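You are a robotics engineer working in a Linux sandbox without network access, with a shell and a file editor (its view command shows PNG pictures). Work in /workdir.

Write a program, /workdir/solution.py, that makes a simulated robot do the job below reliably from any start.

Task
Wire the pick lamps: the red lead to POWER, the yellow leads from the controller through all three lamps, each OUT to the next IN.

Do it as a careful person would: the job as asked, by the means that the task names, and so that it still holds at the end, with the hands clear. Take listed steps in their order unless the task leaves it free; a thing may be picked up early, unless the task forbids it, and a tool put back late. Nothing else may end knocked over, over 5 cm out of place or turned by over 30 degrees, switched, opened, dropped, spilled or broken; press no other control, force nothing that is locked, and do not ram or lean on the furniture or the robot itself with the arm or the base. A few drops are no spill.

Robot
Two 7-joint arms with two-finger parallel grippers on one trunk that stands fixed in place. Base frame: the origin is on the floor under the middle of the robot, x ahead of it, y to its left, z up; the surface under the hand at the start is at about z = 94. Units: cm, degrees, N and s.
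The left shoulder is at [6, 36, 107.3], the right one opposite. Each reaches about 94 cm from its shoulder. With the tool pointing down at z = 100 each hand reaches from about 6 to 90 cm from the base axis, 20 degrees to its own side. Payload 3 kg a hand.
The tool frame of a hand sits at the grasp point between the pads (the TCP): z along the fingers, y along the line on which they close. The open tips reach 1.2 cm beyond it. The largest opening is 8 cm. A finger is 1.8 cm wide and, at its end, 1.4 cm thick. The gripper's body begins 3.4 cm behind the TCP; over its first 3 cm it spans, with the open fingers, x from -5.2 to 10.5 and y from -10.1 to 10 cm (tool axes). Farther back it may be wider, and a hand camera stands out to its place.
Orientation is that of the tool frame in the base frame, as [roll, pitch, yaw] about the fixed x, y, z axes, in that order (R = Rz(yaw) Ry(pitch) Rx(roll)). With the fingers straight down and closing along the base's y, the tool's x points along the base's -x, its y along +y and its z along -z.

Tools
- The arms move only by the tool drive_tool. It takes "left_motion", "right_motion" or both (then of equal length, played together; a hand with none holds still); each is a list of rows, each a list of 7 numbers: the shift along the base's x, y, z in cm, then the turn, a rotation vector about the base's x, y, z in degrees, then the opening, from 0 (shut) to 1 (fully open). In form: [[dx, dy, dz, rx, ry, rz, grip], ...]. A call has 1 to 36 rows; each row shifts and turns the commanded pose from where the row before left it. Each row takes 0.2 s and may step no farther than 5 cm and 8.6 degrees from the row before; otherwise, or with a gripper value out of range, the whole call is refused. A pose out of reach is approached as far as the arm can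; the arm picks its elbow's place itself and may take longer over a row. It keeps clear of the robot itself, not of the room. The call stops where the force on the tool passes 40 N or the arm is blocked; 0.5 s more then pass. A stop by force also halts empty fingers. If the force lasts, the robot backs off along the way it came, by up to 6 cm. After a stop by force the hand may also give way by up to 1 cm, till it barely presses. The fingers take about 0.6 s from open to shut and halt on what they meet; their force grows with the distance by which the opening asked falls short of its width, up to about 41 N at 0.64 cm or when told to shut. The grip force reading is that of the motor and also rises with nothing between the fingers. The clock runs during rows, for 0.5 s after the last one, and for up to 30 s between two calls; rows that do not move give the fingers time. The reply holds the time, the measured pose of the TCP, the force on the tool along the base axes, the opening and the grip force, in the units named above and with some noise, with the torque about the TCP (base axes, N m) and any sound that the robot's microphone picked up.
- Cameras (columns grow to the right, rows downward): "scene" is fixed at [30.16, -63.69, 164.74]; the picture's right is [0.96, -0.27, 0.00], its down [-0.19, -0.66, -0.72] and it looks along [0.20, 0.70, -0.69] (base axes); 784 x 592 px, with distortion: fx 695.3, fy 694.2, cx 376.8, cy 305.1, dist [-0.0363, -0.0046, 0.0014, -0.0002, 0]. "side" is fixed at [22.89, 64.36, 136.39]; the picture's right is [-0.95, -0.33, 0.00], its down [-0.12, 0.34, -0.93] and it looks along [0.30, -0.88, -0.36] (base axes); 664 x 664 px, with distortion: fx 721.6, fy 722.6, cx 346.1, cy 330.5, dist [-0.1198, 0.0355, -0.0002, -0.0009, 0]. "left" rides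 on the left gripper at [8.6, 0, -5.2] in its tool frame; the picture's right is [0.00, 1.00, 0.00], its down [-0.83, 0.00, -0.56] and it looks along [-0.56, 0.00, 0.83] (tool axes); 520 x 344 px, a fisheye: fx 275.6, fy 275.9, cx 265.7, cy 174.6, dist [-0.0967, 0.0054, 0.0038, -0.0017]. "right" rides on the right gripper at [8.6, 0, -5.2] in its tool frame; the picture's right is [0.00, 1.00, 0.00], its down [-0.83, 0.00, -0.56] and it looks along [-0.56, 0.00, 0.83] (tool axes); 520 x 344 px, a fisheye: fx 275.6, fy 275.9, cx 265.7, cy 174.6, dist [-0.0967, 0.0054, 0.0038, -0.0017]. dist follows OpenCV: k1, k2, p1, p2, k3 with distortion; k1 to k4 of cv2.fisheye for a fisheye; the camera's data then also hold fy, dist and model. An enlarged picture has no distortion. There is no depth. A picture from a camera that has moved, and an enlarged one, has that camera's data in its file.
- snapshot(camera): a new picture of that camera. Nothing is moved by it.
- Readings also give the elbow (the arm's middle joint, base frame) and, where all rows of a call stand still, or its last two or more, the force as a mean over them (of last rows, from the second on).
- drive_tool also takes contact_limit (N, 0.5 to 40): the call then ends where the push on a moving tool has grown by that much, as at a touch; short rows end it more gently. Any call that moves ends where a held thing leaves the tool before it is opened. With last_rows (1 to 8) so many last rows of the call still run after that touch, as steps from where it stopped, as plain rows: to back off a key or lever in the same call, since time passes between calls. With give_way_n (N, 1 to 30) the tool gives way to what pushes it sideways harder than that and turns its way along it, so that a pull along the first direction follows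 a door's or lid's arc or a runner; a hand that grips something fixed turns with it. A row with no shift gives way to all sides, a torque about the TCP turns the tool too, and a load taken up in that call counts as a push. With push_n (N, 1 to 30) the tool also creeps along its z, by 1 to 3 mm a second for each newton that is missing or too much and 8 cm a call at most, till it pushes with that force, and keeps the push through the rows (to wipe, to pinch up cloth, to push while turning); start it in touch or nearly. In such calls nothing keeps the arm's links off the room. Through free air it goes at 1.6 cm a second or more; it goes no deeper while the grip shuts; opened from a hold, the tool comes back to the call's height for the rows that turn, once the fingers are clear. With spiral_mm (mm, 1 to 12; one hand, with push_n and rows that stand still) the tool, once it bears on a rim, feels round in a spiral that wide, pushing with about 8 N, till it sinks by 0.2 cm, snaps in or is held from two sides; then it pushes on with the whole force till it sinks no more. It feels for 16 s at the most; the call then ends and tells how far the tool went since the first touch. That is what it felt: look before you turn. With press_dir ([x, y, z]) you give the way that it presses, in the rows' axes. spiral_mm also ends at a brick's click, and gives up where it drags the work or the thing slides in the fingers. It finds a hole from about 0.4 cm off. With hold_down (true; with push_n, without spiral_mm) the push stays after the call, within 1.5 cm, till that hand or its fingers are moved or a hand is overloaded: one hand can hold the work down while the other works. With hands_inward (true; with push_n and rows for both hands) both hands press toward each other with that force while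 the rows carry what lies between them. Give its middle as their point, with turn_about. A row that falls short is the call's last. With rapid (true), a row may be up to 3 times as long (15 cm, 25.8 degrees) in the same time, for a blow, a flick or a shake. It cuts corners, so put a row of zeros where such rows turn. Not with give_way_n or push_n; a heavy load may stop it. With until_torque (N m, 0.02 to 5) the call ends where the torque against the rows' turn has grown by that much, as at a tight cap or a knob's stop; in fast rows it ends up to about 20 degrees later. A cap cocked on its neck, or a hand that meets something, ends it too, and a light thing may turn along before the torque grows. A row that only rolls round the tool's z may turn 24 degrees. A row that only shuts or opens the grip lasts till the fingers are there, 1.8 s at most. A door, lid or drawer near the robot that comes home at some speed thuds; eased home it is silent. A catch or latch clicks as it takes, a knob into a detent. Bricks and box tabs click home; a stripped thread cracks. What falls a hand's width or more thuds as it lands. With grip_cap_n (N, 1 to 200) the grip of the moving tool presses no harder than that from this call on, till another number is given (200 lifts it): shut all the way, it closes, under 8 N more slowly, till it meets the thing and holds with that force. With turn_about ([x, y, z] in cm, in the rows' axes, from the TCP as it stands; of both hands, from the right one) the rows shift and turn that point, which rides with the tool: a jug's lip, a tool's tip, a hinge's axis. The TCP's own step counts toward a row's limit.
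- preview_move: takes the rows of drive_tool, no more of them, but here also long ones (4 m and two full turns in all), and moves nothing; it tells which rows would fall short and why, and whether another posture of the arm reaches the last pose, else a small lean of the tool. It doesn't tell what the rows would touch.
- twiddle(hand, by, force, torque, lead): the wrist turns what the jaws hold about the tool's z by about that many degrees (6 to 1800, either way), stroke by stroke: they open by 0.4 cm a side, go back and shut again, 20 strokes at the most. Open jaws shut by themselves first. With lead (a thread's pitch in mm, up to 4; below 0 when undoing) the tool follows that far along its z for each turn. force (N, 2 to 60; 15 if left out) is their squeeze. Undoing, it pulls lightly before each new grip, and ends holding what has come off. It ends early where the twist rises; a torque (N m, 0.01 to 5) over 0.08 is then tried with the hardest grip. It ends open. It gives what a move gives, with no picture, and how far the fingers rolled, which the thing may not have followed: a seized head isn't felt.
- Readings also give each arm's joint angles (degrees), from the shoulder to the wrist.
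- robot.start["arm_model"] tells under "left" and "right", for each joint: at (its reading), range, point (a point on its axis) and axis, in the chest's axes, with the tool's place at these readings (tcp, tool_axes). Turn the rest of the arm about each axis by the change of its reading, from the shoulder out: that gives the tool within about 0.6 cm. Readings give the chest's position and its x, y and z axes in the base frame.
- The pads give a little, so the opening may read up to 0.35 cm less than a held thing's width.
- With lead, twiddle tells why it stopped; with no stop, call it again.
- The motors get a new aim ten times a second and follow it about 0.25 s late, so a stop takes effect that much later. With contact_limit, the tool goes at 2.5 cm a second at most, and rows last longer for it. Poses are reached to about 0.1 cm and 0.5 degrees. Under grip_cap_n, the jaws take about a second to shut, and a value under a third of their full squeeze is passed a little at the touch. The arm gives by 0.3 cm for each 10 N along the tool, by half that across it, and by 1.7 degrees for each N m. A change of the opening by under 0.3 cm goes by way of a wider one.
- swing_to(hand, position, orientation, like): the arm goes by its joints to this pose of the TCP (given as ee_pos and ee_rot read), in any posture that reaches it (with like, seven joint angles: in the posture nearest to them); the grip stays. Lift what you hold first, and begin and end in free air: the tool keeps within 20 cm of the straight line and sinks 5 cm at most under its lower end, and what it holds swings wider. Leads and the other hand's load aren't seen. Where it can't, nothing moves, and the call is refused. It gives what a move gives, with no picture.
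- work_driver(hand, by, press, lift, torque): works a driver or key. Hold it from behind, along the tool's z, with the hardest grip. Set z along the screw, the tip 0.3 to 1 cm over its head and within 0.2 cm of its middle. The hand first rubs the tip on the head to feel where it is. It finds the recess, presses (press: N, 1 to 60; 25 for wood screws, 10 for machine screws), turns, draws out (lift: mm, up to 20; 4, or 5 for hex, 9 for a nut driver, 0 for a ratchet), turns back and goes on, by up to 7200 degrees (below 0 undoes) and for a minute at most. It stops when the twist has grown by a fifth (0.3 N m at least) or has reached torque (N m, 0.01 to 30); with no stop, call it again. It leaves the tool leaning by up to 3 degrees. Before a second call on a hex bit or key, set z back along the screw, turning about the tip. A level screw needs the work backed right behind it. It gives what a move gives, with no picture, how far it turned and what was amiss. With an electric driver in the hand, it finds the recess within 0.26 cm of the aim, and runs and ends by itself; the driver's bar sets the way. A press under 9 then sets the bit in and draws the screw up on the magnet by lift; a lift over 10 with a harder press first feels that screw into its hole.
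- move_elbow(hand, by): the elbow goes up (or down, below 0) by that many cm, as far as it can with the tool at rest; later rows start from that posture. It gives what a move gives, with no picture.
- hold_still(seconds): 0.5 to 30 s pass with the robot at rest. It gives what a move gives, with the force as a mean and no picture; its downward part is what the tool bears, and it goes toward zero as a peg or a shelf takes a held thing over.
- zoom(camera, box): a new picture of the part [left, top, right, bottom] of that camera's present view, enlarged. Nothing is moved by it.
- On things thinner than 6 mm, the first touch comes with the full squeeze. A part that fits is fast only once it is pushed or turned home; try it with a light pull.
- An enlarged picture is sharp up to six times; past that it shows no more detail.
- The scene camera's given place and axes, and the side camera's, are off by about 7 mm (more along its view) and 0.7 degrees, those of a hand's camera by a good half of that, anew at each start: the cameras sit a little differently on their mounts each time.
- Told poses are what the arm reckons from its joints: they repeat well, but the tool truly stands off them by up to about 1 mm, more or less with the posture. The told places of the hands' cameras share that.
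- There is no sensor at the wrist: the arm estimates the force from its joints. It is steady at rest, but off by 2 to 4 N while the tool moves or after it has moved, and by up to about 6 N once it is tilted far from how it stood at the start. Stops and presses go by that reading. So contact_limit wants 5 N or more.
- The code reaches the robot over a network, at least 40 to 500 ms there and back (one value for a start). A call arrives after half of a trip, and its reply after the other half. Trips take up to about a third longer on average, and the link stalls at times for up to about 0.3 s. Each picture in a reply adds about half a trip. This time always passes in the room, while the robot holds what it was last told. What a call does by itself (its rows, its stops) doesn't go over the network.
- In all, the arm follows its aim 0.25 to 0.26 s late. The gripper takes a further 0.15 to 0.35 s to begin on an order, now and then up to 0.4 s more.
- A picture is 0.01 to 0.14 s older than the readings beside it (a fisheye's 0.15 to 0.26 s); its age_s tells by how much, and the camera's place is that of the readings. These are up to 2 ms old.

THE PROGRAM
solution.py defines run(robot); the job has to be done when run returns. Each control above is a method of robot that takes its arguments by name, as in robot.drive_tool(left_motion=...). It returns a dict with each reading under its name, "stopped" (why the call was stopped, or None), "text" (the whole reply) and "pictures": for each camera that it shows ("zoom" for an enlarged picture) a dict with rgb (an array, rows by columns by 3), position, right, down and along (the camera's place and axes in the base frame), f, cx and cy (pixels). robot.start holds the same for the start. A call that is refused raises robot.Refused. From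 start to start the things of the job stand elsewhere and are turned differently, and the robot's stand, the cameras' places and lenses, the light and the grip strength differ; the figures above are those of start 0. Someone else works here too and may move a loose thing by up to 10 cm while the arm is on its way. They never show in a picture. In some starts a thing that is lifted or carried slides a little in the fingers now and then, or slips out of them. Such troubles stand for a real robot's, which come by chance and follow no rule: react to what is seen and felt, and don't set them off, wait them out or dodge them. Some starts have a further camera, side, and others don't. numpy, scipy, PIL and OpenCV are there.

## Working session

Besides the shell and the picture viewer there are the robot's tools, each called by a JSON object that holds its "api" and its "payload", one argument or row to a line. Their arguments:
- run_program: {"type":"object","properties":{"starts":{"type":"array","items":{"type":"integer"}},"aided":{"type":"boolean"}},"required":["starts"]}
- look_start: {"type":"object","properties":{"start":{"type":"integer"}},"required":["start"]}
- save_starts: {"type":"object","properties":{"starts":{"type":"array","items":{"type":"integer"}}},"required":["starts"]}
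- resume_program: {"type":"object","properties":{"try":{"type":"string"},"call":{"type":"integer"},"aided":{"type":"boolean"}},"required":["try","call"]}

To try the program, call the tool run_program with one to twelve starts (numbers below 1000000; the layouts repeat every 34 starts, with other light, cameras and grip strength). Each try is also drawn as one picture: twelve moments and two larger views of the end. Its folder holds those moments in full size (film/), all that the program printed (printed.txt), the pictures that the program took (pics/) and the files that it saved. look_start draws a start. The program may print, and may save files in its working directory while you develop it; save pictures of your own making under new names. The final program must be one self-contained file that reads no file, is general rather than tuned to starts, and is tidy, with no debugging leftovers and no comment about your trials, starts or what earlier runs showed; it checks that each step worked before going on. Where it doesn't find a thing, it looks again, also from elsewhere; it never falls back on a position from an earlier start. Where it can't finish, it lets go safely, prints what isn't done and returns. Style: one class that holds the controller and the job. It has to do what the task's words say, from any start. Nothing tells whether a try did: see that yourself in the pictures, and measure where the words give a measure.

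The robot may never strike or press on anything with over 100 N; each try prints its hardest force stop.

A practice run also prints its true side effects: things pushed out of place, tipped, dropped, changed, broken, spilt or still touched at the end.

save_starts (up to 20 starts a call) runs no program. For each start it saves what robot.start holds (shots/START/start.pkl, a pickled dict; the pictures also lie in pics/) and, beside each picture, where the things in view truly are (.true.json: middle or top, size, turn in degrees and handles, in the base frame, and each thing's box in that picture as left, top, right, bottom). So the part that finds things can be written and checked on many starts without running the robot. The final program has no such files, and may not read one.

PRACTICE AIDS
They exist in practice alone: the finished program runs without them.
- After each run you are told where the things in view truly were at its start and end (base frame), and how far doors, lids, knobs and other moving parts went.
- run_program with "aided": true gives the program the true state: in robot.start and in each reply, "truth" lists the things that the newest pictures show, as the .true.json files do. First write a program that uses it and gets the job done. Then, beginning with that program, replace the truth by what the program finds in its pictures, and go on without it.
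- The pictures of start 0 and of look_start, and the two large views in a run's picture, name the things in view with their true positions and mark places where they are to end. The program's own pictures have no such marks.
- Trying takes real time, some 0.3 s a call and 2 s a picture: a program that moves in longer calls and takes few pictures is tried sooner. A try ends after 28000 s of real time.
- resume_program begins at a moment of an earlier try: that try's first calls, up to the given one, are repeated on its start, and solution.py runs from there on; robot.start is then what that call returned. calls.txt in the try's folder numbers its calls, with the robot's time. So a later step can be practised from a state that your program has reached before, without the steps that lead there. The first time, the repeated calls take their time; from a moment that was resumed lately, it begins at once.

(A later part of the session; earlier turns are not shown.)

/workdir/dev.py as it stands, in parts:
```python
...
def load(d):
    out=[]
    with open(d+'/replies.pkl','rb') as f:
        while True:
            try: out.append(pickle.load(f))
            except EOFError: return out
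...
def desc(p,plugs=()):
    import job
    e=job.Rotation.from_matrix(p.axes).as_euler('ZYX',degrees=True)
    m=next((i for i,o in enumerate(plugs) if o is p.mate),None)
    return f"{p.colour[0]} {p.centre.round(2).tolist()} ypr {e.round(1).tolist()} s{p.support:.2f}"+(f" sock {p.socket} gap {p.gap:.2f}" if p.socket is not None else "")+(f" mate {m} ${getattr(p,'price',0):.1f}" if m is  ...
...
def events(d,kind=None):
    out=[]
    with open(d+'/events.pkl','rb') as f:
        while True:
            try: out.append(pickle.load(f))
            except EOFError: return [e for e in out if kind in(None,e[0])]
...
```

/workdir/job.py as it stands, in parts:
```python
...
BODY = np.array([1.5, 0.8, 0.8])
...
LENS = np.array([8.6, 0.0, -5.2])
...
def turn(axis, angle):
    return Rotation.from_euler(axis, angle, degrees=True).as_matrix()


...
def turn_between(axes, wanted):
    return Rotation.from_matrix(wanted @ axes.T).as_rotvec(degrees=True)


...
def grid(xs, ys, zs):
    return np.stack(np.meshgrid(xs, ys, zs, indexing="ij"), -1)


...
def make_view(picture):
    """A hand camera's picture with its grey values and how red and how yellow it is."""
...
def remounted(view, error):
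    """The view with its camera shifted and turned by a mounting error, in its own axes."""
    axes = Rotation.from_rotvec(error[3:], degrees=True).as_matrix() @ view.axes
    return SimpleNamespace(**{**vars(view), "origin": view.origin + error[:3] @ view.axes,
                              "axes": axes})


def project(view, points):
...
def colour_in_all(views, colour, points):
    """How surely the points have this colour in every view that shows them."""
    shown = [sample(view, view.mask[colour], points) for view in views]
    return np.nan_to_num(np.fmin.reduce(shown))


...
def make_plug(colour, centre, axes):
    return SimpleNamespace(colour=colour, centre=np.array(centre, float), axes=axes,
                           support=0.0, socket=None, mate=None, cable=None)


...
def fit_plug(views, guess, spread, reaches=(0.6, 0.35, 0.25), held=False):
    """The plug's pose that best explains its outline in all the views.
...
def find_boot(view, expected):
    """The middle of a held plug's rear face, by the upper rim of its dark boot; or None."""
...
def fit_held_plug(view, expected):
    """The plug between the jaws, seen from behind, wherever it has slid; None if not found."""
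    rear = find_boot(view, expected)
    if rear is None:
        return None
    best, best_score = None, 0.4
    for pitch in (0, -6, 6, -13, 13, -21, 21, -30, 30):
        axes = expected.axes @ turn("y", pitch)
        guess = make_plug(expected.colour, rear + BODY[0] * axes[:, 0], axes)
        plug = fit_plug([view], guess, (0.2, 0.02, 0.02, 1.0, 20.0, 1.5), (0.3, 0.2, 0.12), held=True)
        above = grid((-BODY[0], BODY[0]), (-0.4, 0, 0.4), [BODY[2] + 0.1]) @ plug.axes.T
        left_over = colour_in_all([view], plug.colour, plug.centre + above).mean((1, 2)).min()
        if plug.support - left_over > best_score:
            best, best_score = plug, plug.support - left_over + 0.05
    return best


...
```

View /workdir/v/t3.png

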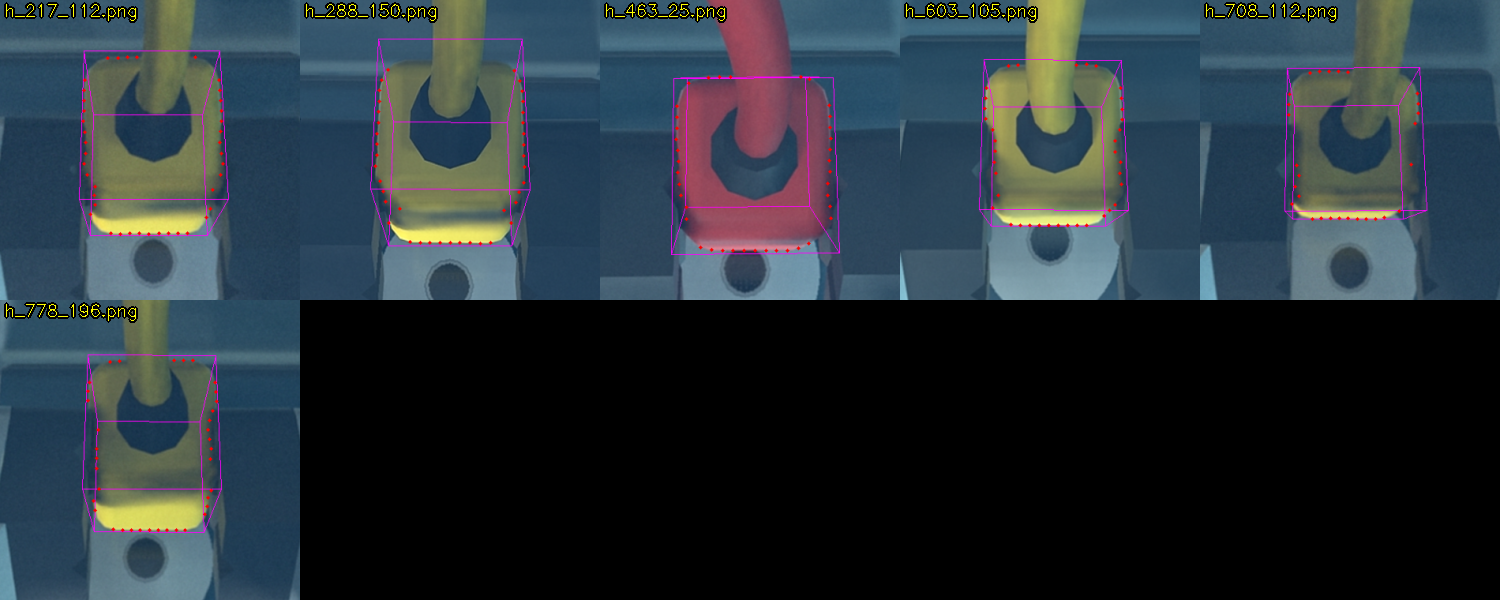

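```bash
cd /workdir && cat > t19.py <<'E'
from t10 import *
import job
for d,N in (('runs/015_start288',150),('runs/016_start463',25)):
    log=dev.load(d)
    name,n,res,args,mount,row=[e for e in dev.events(d,'fit_held_plug') if e[1]==N][0]
    h=log[n][1]['camera'];q=log[n-1][2]; pos=np.array(q[h+'_ee_pos']); ax=Rotation.from_euler('xyz',q[h+'_ee_rot'],degrees=True).as_matrix()
    v=remounted(make_view({**dev.pic(log,n),'position':pos+ax@LENS}),mount)
    e=args[0]; rear=find_boot(v,e); print('rear',(rear-e.centre)@e.axes, project(v,rear))
    for pitch in (0,-6,6,-13,13):
        axes=e.axes@turn('y',pitch); p=fit_plug([v],make_plug(e.colour,rear+1.5*axes[:,0],axes),(0.2,.02,.02,1,20,1.5),(.3,.2,.12),True)
        above = grid((-BODY[0], BODY[0]), (-0.4, 0, 0.4), [BODY[2] + 0.1]) @ p.axes.T
        print(pitch,desc(p),((p.centre-1.5*p.axes[:,0]-e.centre)@e.axes).round(2),colour_in_all([v], p.colour, p.centre + above).mean((1, 2)).round(2))
E
python3 t19.py
```

```text
rear [-1.5   0.02 -0.06] [263.84578664 167.9093245 ]
0 y [64.44, -28.72, 96.48] ypr [0.2, -1.9, -0.4] s0.67 [-1.63  0.02 -0.06] [0.52 0.  ]
-6 y [64.38, -28.72, 96.47] ypr [0.3, -2.5, -0.2] s0.70 [-1.69  0.02 -0.08] [0.83 0.  ]
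6 y [64.36, -28.73, 96.29] ypr [-0.0, 6.3, -0.2] s0.70 [-1.7   0.02 -0.04] [0.49 0.92]
-13 y [64.43, -28.73, 96.47] ypr [0.2, -2.7, -0.3] s0.70 [-1.64  0.02 -0.09] [0.93 0.  ]
13 y [64.4, -28.73, 96.29] ypr [-0.0, 6.6, -0.4] s0.73 [-1.66  0.02 -0.03] [0.75 0.96]
rear [-1.50000000e+00  7.54571052e-16  8.00000000e-02] [283.19968802 215.98376562]
0 r [54.55, 11.15, 96.62] ypr [0.0, -0.4, -0.3] s0.77 [-1.49 -0.    0.08] [0.27 0.  ]
-6 r [54.57, 11.16, 96.62] ypr [0.3, -0.3, -0.3] s0.75 [-1.48 -0.    0.09] [0.23 0.  ]
6 r [54.5, 11.16, 96.63] ypr [0.2, -0.2, -0.3] s0.82 [-1.54 -0.    0.09] [0.17 0.  ]
-13 r [54.57, 11.15, 96.63] ypr [-0.0, -0.3, -0.3] s0.75 [-1.48 -0.    0.09] [0.21 0.  ]
13 r [54.51, 11.16, 96.63] ypr [0.2, -0.2, -0.3] s0.82 [-1.54 -0.    0.09] [0.14 0.  ]
```

```bash
cd /workdir && python3 - <<'E'
s=open('job.py').read()
def rep(a,b):
    global s
    assert s.count(a)==1,(s.count(a),a)
    s=s.replace(a,b)
rep("(0.2, 0.02, 0.02, 1.0, 20.0, 1.5)","(0.02, 0.02, 0.02, 1.0, 20.0, 1.5)")
rep('''    best, best_score = None, 0.4
''','''    best, best_score = None, 0.35
''')
rep('''        if plug.support - left_over > best_score:
            best, best_score = plug, plug.support - left_over + 0.05
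''','''        score = plug.support - left_over - 0.004 * np.linalg.norm(turn_between(plug.axes, expected.axes))
        if score > best_score:
            best, best_score = plug, score
''')
open('job.py','w').write(s)
E
rm -f v/h_*; python3 t18.py; python3 t18.py 015;  python3 t18.py 014
```

```text
runs/016_start778 196 y [64.76, -21.81, 96.56] ypr [0.3, -4.1, 0.0] s0.55 | y [64.63, -21.79, 96.57] ypr [0.1, -4.1, 0.2] s0.53 | y [65.16, -21.79, 96.49] ypr [0.5, -5.7, 0.0] s0.53
runs/016_start708 112 y [69.65, -5.48, 96.47] ypr [-0.0, 4.4, -0.0] s0.54 | y [69.64, -5.48, 96.46] ypr [0.1, 3.8, -0.1] s0.55 | y [70.02, -5.46, 96.4] ypr [0.0, 3.1, -0.0] s0.51
runs/016_start603 105 y [69.66, 9.93, 96.49] ypr [-0.1, -2.9, 0.2] s0.65 | y [69.6, 9.94, 96.48] ypr [0.0, -3.2, 0.3] s0.67 | y [70.07, 9.94, 96.45] ypr [-0.1, -4.4, 0.2] s0.69
84 mean [-0.02  0.02  0.06  0.22  0.69  0.43  0.43  0.43  0.42  0.43] 
sd [0.1  0.01 0.06 1.03 0.09 0.05 0.01 0.01 0.01 0.01] 
min [-0.33 -0.01 -0.23 -3.83  0.43  0.2   0.41  0.42  0.41  0.41] 
max [0.14 0.05 0.18 4.07 0.86 0.46 0.44 0.45 0.44 0.46]
runs/015_start217 112 y [59.49, -10.48, 96.51] ypr [-1.0, -3.3, 0.1] s0.76 | y [59.55, -10.48, 96.49] ypr [-0.7, -4.2, 0.1] s0.78 | y [59.84, -10.47, 96.46] ypr [-0.7, -4.9, 0.1] s0.81
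84 mean [-0.03  0.02  0.06  0.21  0.72  0.44  0.42  0.43  0.42  0.43] 
sd [0.07 0.01 0.05 0.92 0.08 0.01 0.01 0.01 0.01 0.01] 
min [-0.19 -0.01 -0.06 -1.25  0.51  0.42  0.41  0.41  0.41  0.41] 
max [0.13 0.05 0.15 4.22 0.87 0.46 0.44 0.44 0.44 0.48]
42 mean [-0.02  0.02  0.07  0.1   0.71  0.43  0.42  0.43  0.43  0.43] 
sd [0.09 0.01 0.06 0.83 0.07 0.04 0.01 0.01 0.01 0.01] 
min [-0.28 -0.   -0.14 -1.13  0.5   0.2   0.4   0.42  0.41  0.41] 
max [0.16 0.05 0.18 2.61 0.84 0.46 0.44 0.45 0.45 0.47]
```

```bash
cd /workdir && for d in runs/01[456]_*; do o=$(grep -E "^     HOLE|^     TUG|HOME False" $d/log.txt | awk '{if($1=="HOLE") printf "%s ",$2; else if($1=="TUG") printf "T%s ",$2; else printf "x "}'); [ "$o" != "0 1 2 3 4 5 6 " ] && echo "${d:5} L$(( ${d##*start} % 34 )): $o"; done
```

```text
014_start1 L1: Tr 0 1 2 3 4 5 6 
014_start2 L2: 0 1 2 3 4 6 Ty Ty 5 
014_start3 L3: 0 2 Ty 1 3 4 5 6 
014_start4 L4: 0 1 2 3 4 5 6 6 
015_start146 L10: 0 2 Ty Ty 1 3 4 5 6 
015_start288 L16: 0 2 1 3 4 5 6 
015_start393 L19: 0 1 2 3 4 6 Ty Ty 5 
015_start76 L8: 0 1 2 3 4 6 5 
016_start146 L10: 0 2 Ty 1 3 4 5 6 
016_start393 L19: 0 1 2 3 4 6 Ty Ty Ty 5 
016_start498 L22: 0 2 1 3 4 4 6 Ty Ty Ty Ty 5 
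016_start533 L23: Tr 0 1 2 3 4 5 6 
016_start603 L25: 0 2 x 2 Ty Ty Ty 1 3 4 5 6 
016_start778 L30: 0 1 2 3 4 6 Ty Ty Ty Ty 5 
```

```bash
cd /workdir && wc -l job.py && sed -n 1,420p job.py
```

```text
1197 job.py
"""Wire the pick lamps: battery to POWER, then controller -> lamp 1 -> lamp 2 -> lamp 3.

Lengths are in cm, angles in degrees, forces in N, places in the base frame.
A plug's frame has x toward its pin, y to its left and z up.
"""
import itertools
from types import SimpleNamespace

import cv2
import numpy as np
from scipy import ndimage
from scipy.optimize import least_squares
from scipy.spatial.transform import Rotation

BENCH = 94.0
UP = np.array([0.0, 0.0, 1.0])
SIDE = {"left": 1, "right": -1}

# The row of boxes, from the battery's end.
SOCKET_NAMES = ("controller POWER", "controller OUT", "lamp 1 IN", "lamp 1 OUT",
                "lamp 2 IN", "lamp 2 OUT", "lamp 3 IN")
SOCKET_STEPS = np.array([0.0, 6.4, 13.3, 19.7, 26.6, 33.0, 39.9])
SOCKET_HEIGHT = 3.6
BOX_HEIGHT = 10.5
RING_RADIUS = 1.2
HOLE_RADIUS = 0.32
LINKS = (("red", (0,)), ("yellow", (1, 2)), ("yellow", (3, 4)), ("yellow", (5, 6)))

# A plug: a body with rounded edges, a pin ahead of it and a boot behind it.
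BODY = np.array([1.5, 0.8, 0.8])
ROUNDING = 0.22
PIN = 1.0
BOOT = 1.0
BOOT_RADIUS = 0.42
CORE = np.array(list(itertools.product((-1, 1), repeat=3))) * (BODY - ROUNDING)
# Between the pads, which give a little, the body shows narrower.
HELD_CORE = CORE - np.sign(CORE) * [0, 0.035, 0]
CABLE_LENGTH = 25.5
CABLE_RADIUS = 0.22
CABLE_SLOPE = 0.17
# The length of cable that a turn back takes up, and how far a pin may enter out of line.
U_TURN = 6.0
PLAY = 3.0

# The hold: fingers leaning toward the box, so that the hand clears both box and bench.
TILT = 27.0
HOLD_BACK = 0.95
HOLD_HIGH = 1.1
TUG_TILT = 12.0
OPEN = 2.8
FINGER = 1.4
PAD = 0.9
# Solid parts of the hand as (low corner, high corner) in tool axes.
HAND_BODY = ((-2.0, -10.2, -10.5), (2.0, 10.2, -3.4))
HAND_BLOCK = ((-5.2, -1.9, -8.3), (-2.9, 1.9, -4.6))
HAND_CAMERA = ((7.7, -1.3, -8.5), (10.2, 1.3, -5.1))
LENS = np.array([8.6, 0.0, -5.2])

FULL_OPENING = 8.0
MOST_ROWS = 36
TRAVEL_HEIGHT = 120.0
HOVER = 6.5
JAWS_BOX = [195, 204, 335, 344]

# Where the hand stands to see the rings: back from the face, aside, above the bench, tilt, yaw.
RING_VIEWS = ((12, 0, 9, 0, 0), (14, -5, 9, 24, 35), (14, 5, 9, 24, -35), (7, 0, 7, 24, 0))
# Where it stands to see the leads: back from the face, aside, height.
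SURVEY_PLACES = ((13, 0, 120), (10, 5, 116), (15, -5, 123), (11, -9, 117), (16, 9, 125))

# A plug that seems to stand out farther than this is pressed again.
HOME_GAP = 0.2
# A hold that costs more than this is not tried.
BLOCKED = 10.0
# How far a hand may work on the other hand's side.
CROSS_REACH = 18.0
TRIES_PER_LINK = 18
ROUNDS = 3


# ---------------------------------------------------------------- geometry

def turn(axis, angle):
    return Rotation.from_euler(axis, angle, degrees=True).as_matrix()


def tool_axes(tilt, yaw):
    """Fingers down, leaning forward by tilt, the whole turned about the vertical by yaw."""
    return turn("z", yaw) @ turn("y", -tilt) @ np.diag([-1.0, 1.0, -1.0])


def turn_between(axes, wanted):
    return Rotation.from_matrix(wanted @ axes.T).as_rotvec(degrees=True)


def unit(vectors):
    return vectors / (np.linalg.norm(vectors, axis=-1, keepdims=True) + 1e-12)


def wrap(angle):
    return (angle + 180.0) % 360.0 - 180.0


def heading(vector):
    return float(np.degrees(np.arctan2(vector[1], vector[0])))


def grid(xs, ys, zs):
    return np.stack(np.meshgrid(xs, ys, zs, indexing="ij"), -1)


def box_distance(points, low, high):
    """Signed distance of points from an upright box, negative inside."""
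    out = np.maximum(np.asarray(low) - points, points - np.asarray(high))
    return np.linalg.norm(np.maximum(out, 0), axis=-1) + np.minimum(out.max(-1), 0)


def box_edges(low, high, count=24):
    """Points along the twelve edges of a box."""
    share = np.linspace(0, 1, count)
    edges = [np.roll(np.column_stack([share, np.full(count, a), np.full(count, b)]), k, 1)
             for k in range(3) for a in (0, 1) for b in (0, 1)]
    return low + np.vstack(edges) * np.subtract(high, low)


HAND_EDGES = np.vstack([box_edges(*part) for part in (HAND_BODY, HAND_BLOCK, HAND_CAMERA)])


def finger_points(opening):
    """Points through both fingers, in tool axes."""
    tip = grid(np.linspace(-0.9, 0.9, 5), np.linspace(0, FINGER, 5), (1.2, 0.6, 0.0, -0.6))
    root = grid((-1.0, 0.0, 1.0), np.linspace(0, 2.6, 5), (-1.5, -2.4, -3.3))
    one = np.vstack([tip.reshape(-1, 3), root.reshape(-1, 3)]) + [0, opening / 2, 0]
    return np.vstack([one, one * [1, -1, 1]])


def plug_distance(plug, points):
    """Signed distance of points from a plug, its pin and boot included."""
    local = (points - plug.centre) @ plug.axes
    stem = np.array([BODY[0] + PIN, 0.35, 0.35])
    return np.minimum(box_distance(local, -BODY, BODY), box_distance(local, -stem, stem))


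def plug_points(plug):
    """Points all through a plug, its pin and boot included."""
    body = grid(*[np.linspace(-half, half, n) for half, n in zip(BODY, (13, 5, 5))])
    stem = grid(np.linspace(-BODY[0] - BOOT, BODY[0] + PIN, 17), (-0.3, 0.3), (0.3,))
    return plug.centre + np.vstack([body.reshape(-1, 3), stem.reshape(-1, 3)]) @ plug.axes.T


# ---------------------------------------------------------------- pictures

def make_view(picture):
    """A hand camera's picture with its grey values and how red and how yellow it is."""
    rgb = cv2.GaussianBlur(np.asarray(picture["rgb"], np.float32), (0, 0), 0.6)
    r, g, b = cv2.split(rgb)
    warm, sunny, shade = np.log((r + 15) / (g + 15)), np.log((g + 15) / (b + 15)), 1 - g / 255
    tint = {"red": warm - np.maximum(sunny, 0) + 0.15 * shade,
            "yellow": np.minimum(sunny + 0.1 * shade, 0.42 - abs(warm))}
    mask = {colour: np.clip(0.5 + (tint[colour] - 0.1) / 0.12, 0, 1) for colour in tint}
    return SimpleNamespace(
        origin=np.array(picture["position"], float),
        axes=np.array([picture["right"], picture["down"], picture["along"]], float),
        focal=np.array([picture["f"], picture.get("fy", picture["f"])]),
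        centre=np.array([picture["cx"], picture["cy"]]),
        dist=picture["dist"] if picture.get("model") == "fisheye" else None,
        grey=rgb.mean(2), mask=mask, contrast={"red": r - g, "yellow": (r + g) / 2 - b})


def remounted(view, error):
    """The view with its camera shifted and turned by a mounting error, in its own axes."""
    axes = Rotation.from_rotvec(error[3:], degrees=True).as_matrix() @ view.axes
    return SimpleNamespace(**{**vars(view), "origin": view.origin + error[:3] @ view.axes,
                              "axes": axes})


def project(view, points):
    seen = (points - view.origin) @ view.axes.T
    if view.dist is None:
        return view.centre + view.focal * seen[..., :2] / seen[..., 2:]
    radius = np.linalg.norm(seen[..., :2], axis=-1, keepdims=True) + 1e-9
    angle = np.minimum(np.arctan2(radius, seen[..., 2:]), 1.4)
    bent = angle * (1 + sum(k * angle ** (2 * n + 2) for n, k in enumerate(view.dist)))
    return view.centre + view.focal * seen[..., :2] * bent / radius


def sample(view, image, points):
    """The image's values where the points appear; NaN outside the picture."""
    pixels = project(view, points)
    return ndimage.map_coordinates(image, [pixels[..., 1], pixels[..., 0]], order=1, cval=np.nan)


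def cover(view, bodies):
    """The pixels of the view that convex bodies, given by their points, would cover."""
    covered = np.zeros(view.grey.shape, np.uint8)
    for points in bodies:
        cv2.fillConvexPoly(covered, cv2.convexHull(project(view, points).round().astype(np.int32)), 1)
    return cv2.dilate(covered, np.ones((3, 3), np.uint8))


def without_fingers(view):
    """The view with all that the fingers hide marked as unseen."""
    position, axes, opening = view.hand
    hidden = cover(view, np.split(position + finger_points(opening) @ axes.T, 2)) > 0
    for image in (view.grey, *view.mask.values()):
        image[hidden] = np.nan
    return view


def colour_in_all(views, colour, points):
    """How surely the points have this colour in every view that shows them."""
    shown = [sample(view, view.mask[colour], points) for view in views]
    return np.nan_to_num(np.fmin.reduce(shown))


def onto_plane(view, points, place, normal):
    """The points moved along their lines of sight onto a plane."""
    sight = points - view.origin
    return view.origin + sight * (((place - view.origin) @ normal) / (sight @ normal))[..., None]


# ---------------------------------------------------------------- sockets

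def make_row(x, y, z, yaw):
    """The sockets' places, and the axes that a seated plug has."""
    axes = turn("z", yaw)
    return SimpleNamespace(sockets=np.array([x, y, z]) - SOCKET_STEPS[:, None] * axes[:, 1],
                           axes=axes, inward=axes[:, 0], left=axes[:, 1], yaw=yaw)


def search_row(views):
    """The rough place of the seven white rings, or None."""
    cell = 0.25
    xs, ys = np.arange(40, 95, cell), np.arange(-70, 70, cell)
    places = grid(xs, ys, [BENCH + SOCKET_HEIGHT])
    around = np.arange(8) * np.pi / 4
    circle = np.column_stack([0 * around, np.cos(around), np.sin(around)])
    ringness = 0
    for view in views:
        light = np.log(view.grey + 8)
        step = (sample(view, light, places + 0.65 * RING_RADIUS * circle)
                - sample(view, light, places + 1.4 * RING_RADIUS * circle))
        weakest = np.sort(np.nan_to_num(step), -1)[..., :3].mean(-1)
        ringness = ringness + ndimage.maximum_filter(np.clip(weakest, 0, 0.3), 5)
    best, row = 0.1, None
    for yaw in np.arange(-30.0, 30.5):
        shifts = np.round(SOCKET_STEPS[:, None] * turn("z", yaw)[:2, 1] / cell).astype(int)
        rings = np.stack([np.roll(ringness, tuple(shift), (0, 1)) for shift in shifts])
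        score = ndimage.gaussian_filter((rings.mean(0) + rings.min(0)) / 2, 1.5)
        i, j = np.unravel_index(score.argmax(), score.shape)
        if score[i, j] > best:
            best, row = score[i, j], make_row(xs[i], ys[j], BENCH + SOCKET_HEIGHT, yaw)
    return row


def match_socket(view, row, guess, reach, search):
    """Where on the boxes' face the middle of a socket shows, comparing out to reach."""
    cell = reach / 24
    span = np.arange(-round((reach + search) / cell), round((reach + search) / cell) + 1) * cell
    patch = sample(view, view.grey, guess + grid([0], span, span)[0] @ row.axes.T)
    if np.isnan(patch).mean() > 0.4:
        return None
    patch = np.nan_to_num(patch, nan=np.nanmedian(patch)).astype(np.float32)
    radius = np.hypot(*np.mgrid[-24:25, -24:25]) * cell
    ring = ((radius > HOLE_RADIUS) & (radius < RING_RADIUS)).astype(np.float32)
    score = cv2.matchTemplate(patch, cv2.GaussianBlur(ring, (0, 0), 1.2), cv2.TM_CCOEFF_NORMED)
    i, j = np.unravel_index(score.argmax(), score.shape)
    if score[i, j] < 0.8:
        return None
    return guess + span[i + 24] * row.left + span[j + 24] * UP


def centre_circle(view, row, middle, radius, band):
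    """Centre a bright or dark disc on the boxes' face by its rim; None if it is half hidden."""
    around = np.arange(48) * np.pi / 24
    spokes = np.outer(np.cos(around), row.left) + np.outer(np.sin(around), UP)
    radii = radius + np.linspace(-band, band, 45)
    for _ in range(2):
        grey = sample(view, view.grey, middle + spokes[:, None] * radii[:, None])
        if np.isnan(grey).any(1).sum() > 12:
            return None
        inner, outer = grey[:, :6].mean(1), grey[:, -6:].mean(1)
        contrast = abs(np.nanmedian(inner - outer))
        clean = ((abs(inner - np.nanmedian(inner)) < 0.2 * contrast)
                 & (abs(outer - np.nanmedian(outer)) < 0.2 * contrast))
        if clean.sum() < 36:
            return None
        inside = (grey[clean] - outer[clean, None]) / (inner - outer)[clean, None]
        rim = 2 * band * np.clip(inside, -0.2, 1.2).mean(1)
        terms = np.column_stack([np.cos(around), np.sin(around), np.ones(48)])[clean]
        shift = np.linalg.lstsq(terms, rim, rcond=None)[0]
        middle = middle + shift[0] * row.left + shift[1] * UP
    return middle


def ring_pixels(view, row):
    """{socket: pixel} for the rings that the view shows whole."""
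    pixels = {}
    for socket, guess in enumerate(row.sockets):
        middle = match_socket(view, row, guess, 1.35 * RING_RADIUS, 1.8)
        if middle is not None:
            middle = centre_circle(view, row, middle, RING_RADIUS, 0.45)
        if middle is not None:
            pixels[socket] = project(view, middle)
    return pixels


def jaws_column(view):
    """A point midway between the fingers, and the picture's column in which that middle shows."""
    position, axes, opening = view.hand
    ys = np.arange(-7, 7, 0.02)
    light = sample(view, np.log(view.grey + 20), position + grid([0.9], ys, (0, 0.3, 0.6))[0] @ axes.T)
    slope = np.nan_to_num(ndimage.gaussian_filter1d(light.mean(1), 3, order=1))
    edges = [ys[np.argmax(side * slope * (abs(side * ys - opening / 2 - PAD) < 0.7))] for side in (1, -1)]
    return (position + axes @ [0.9, 0, 0.3],
            project(view, position + axes @ [0.9, np.mean(edges), 0.3])[0])


def adjust_row(row, sightings):
    """Fit the row and one camera's mounting error to (view, ring pixels) sightings."""
    def misses(values):
        sockets = make_row(*values[:4]).sockets
        parts = [[(values[2] - BENCH - SOCKET_HEIGHT) / 0.03], values[4:] / 0.5]
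        for view, pixels in sightings:
            seen = project(remounted(view, values[4:]), sockets[list(pixels)])
            parts.append((seen - list(pixels.values())).ravel() / 0.6)
        for view, point, column in jaws:
            parts.append((project(remounted(view, values[4:]), point)[:1] - column) / 0.6)
        return np.concatenate(parts)

    jaws = []
    fit = least_squares(misses, np.r_[row.sockets[0], row.yaw, np.zeros(6)], loss="soft_l1")
    jaws = [(view, *jaws_column(remounted(view, fit.x[4:]))) for view, _ in sightings]
    fit = least_squares(misses, fit.x, loss="soft_l1")
    return make_row(*fit.x[:4]), fit.x[4:], float(np.median(abs(fit.fun)))


# ---------------------------------------------------------------- plugs

def make_plug(colour, centre, axes):
    return SimpleNamespace(colour=colour, centre=np.array(centre, float), axes=axes,
                           support=0.0, socket=None, mate=None, cable=None)


def flat_corners(view, frame, centre, axes):
    """The body's core corners and their roundings on a plane across the line of sight."""
    seen = (centre + frame.core @ axes.T - view.origin) @ frame.axes.T
    scale = frame.distance / seen[:, 2]
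    return seen[:, :2] * scale[:, None], ROUNDING * scale


def outline_points(view, plug, reach, core):
    """The edge of the plug's colour, looked for within reach of its expected outline."""
    sight = unit(plug.centre - view.origin)
    across = unit(np.cross(view.axes[1], sight))
    frame = SimpleNamespace(axes=np.array([across, np.cross(sight, across), sight]),
                            distance=np.linalg.norm(plug.centre - view.origin), core=core)
    corners, rounding = flat_corners(view, frame, plug.centre, plug.axes)
    hull = cv2.convexHull(corners.astype(np.float32), returnPoints=False)[:, 0]
    starts, normals = [], []
    for a, b in zip(hull, np.roll(hull, -1)):
        side = corners[b] - corners[a]
        normal = unit(np.array([side[1], -side[0]]))
        normal *= np.sign(normal @ (corners[a] - corners.mean(0)))
        count = int(np.ceil(np.linalg.norm(side) / 0.13))
        for share in (np.arange(count) + 0.5) / max(count, 1):
            radius = rounding[a] + share * (rounding[b] - rounding[a])
            starts.append(corners[a] + share * side + radius * normal)
            normals.append(normal)
    starts, normals = np.array(starts), np.array(normals)

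    pixel = frame.distance / view.focal[0]
    gap = max(1.6 * pixel, 0.03)
    offsets = np.arange(-reach, reach + 1e-6, gap / 5)
    flat = starts[:, None] + normals[:, None] * offsets[:, None]

    def along(image, shift):
        return sample(view, image, plug.centre + (flat + shift * normals[:, None]) @ frame.axes[:2])

    def change(image):
        return along(image, -gap / 2) - along(image, gap / 2)

    mask = view.mask[plug.colour]
    fall = change(view.contrast[plug.colour]) + 0.5 * abs(change(view.grey))
    shown = ~np.isnan(fall).any(1)
    fall = np.nan_to_num(fall * (along(mask, -1.3 * gap) > 0.5) * (along(mask, 1.3 * gap) < 0.7))
    steepest = fall.argmax(1)
    lines = np.arange(len(starts))
    found = shown & (fall[lines, steepest] > 12) & (abs(offsets[steepest]) < 0.95 * reach)
    return SimpleNamespace(view=view, frame=frame, points=flat[lines, steepest][found],
                           shown=int(shown.sum()), slack=max(0.5 * pixel, 0.02))


def outline_misses(edge, centre, axes):
    """How far outside the body's outline each edge point lies."""
    corners, rounding = flat_corners(edge.view, edge.frame, centre, axes)
    sides = (corners[:, None] - corners[None])[~np.eye(8, dtype=bool)]
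    around = np.arange(24) * np.pi / 12
    normals = np.vstack([unit(sides[:, ::-1] * [1, -1]),
                         np.column_stack([np.cos(around), np.sin(around)])])
    extent = (normals @ corners.T + rounding).max(1)
    return (edge.points @ normals.T - extent).max(1)


def fit_plug(views, guess, spread, reaches=(0.6, 0.35, 0.25), held=False):
    """The plug's pose that best explains its outline in all the views.

    spread says how far it may lie from the guess: three shifts, then three turns, in its
    own axes; a held plug turns about its rear. The result's support is the share of its
    outline that was really seen.
    """
    core, pivot = (HELD_CORE, BODY * [-1, 0, 0]) if held else (CORE, np.zeros(3))

    def pose(values):
        axes = guess.axes @ Rotation.from_rotvec(values[3:], degrees=True).as_matrix()
        return guess.centre + guess.axes @ (values[:3] + pivot) - axes @ pivot, axes

    def misses(values):
        centre, axes = pose(values)
        scaled = np.concatenate([outline_misses(e, centre, axes) / e.slack for e in edges])
        softened = np.sign(scaled) * soft * np.sqrt(np.log1p((scaled / soft) ** 2))
```

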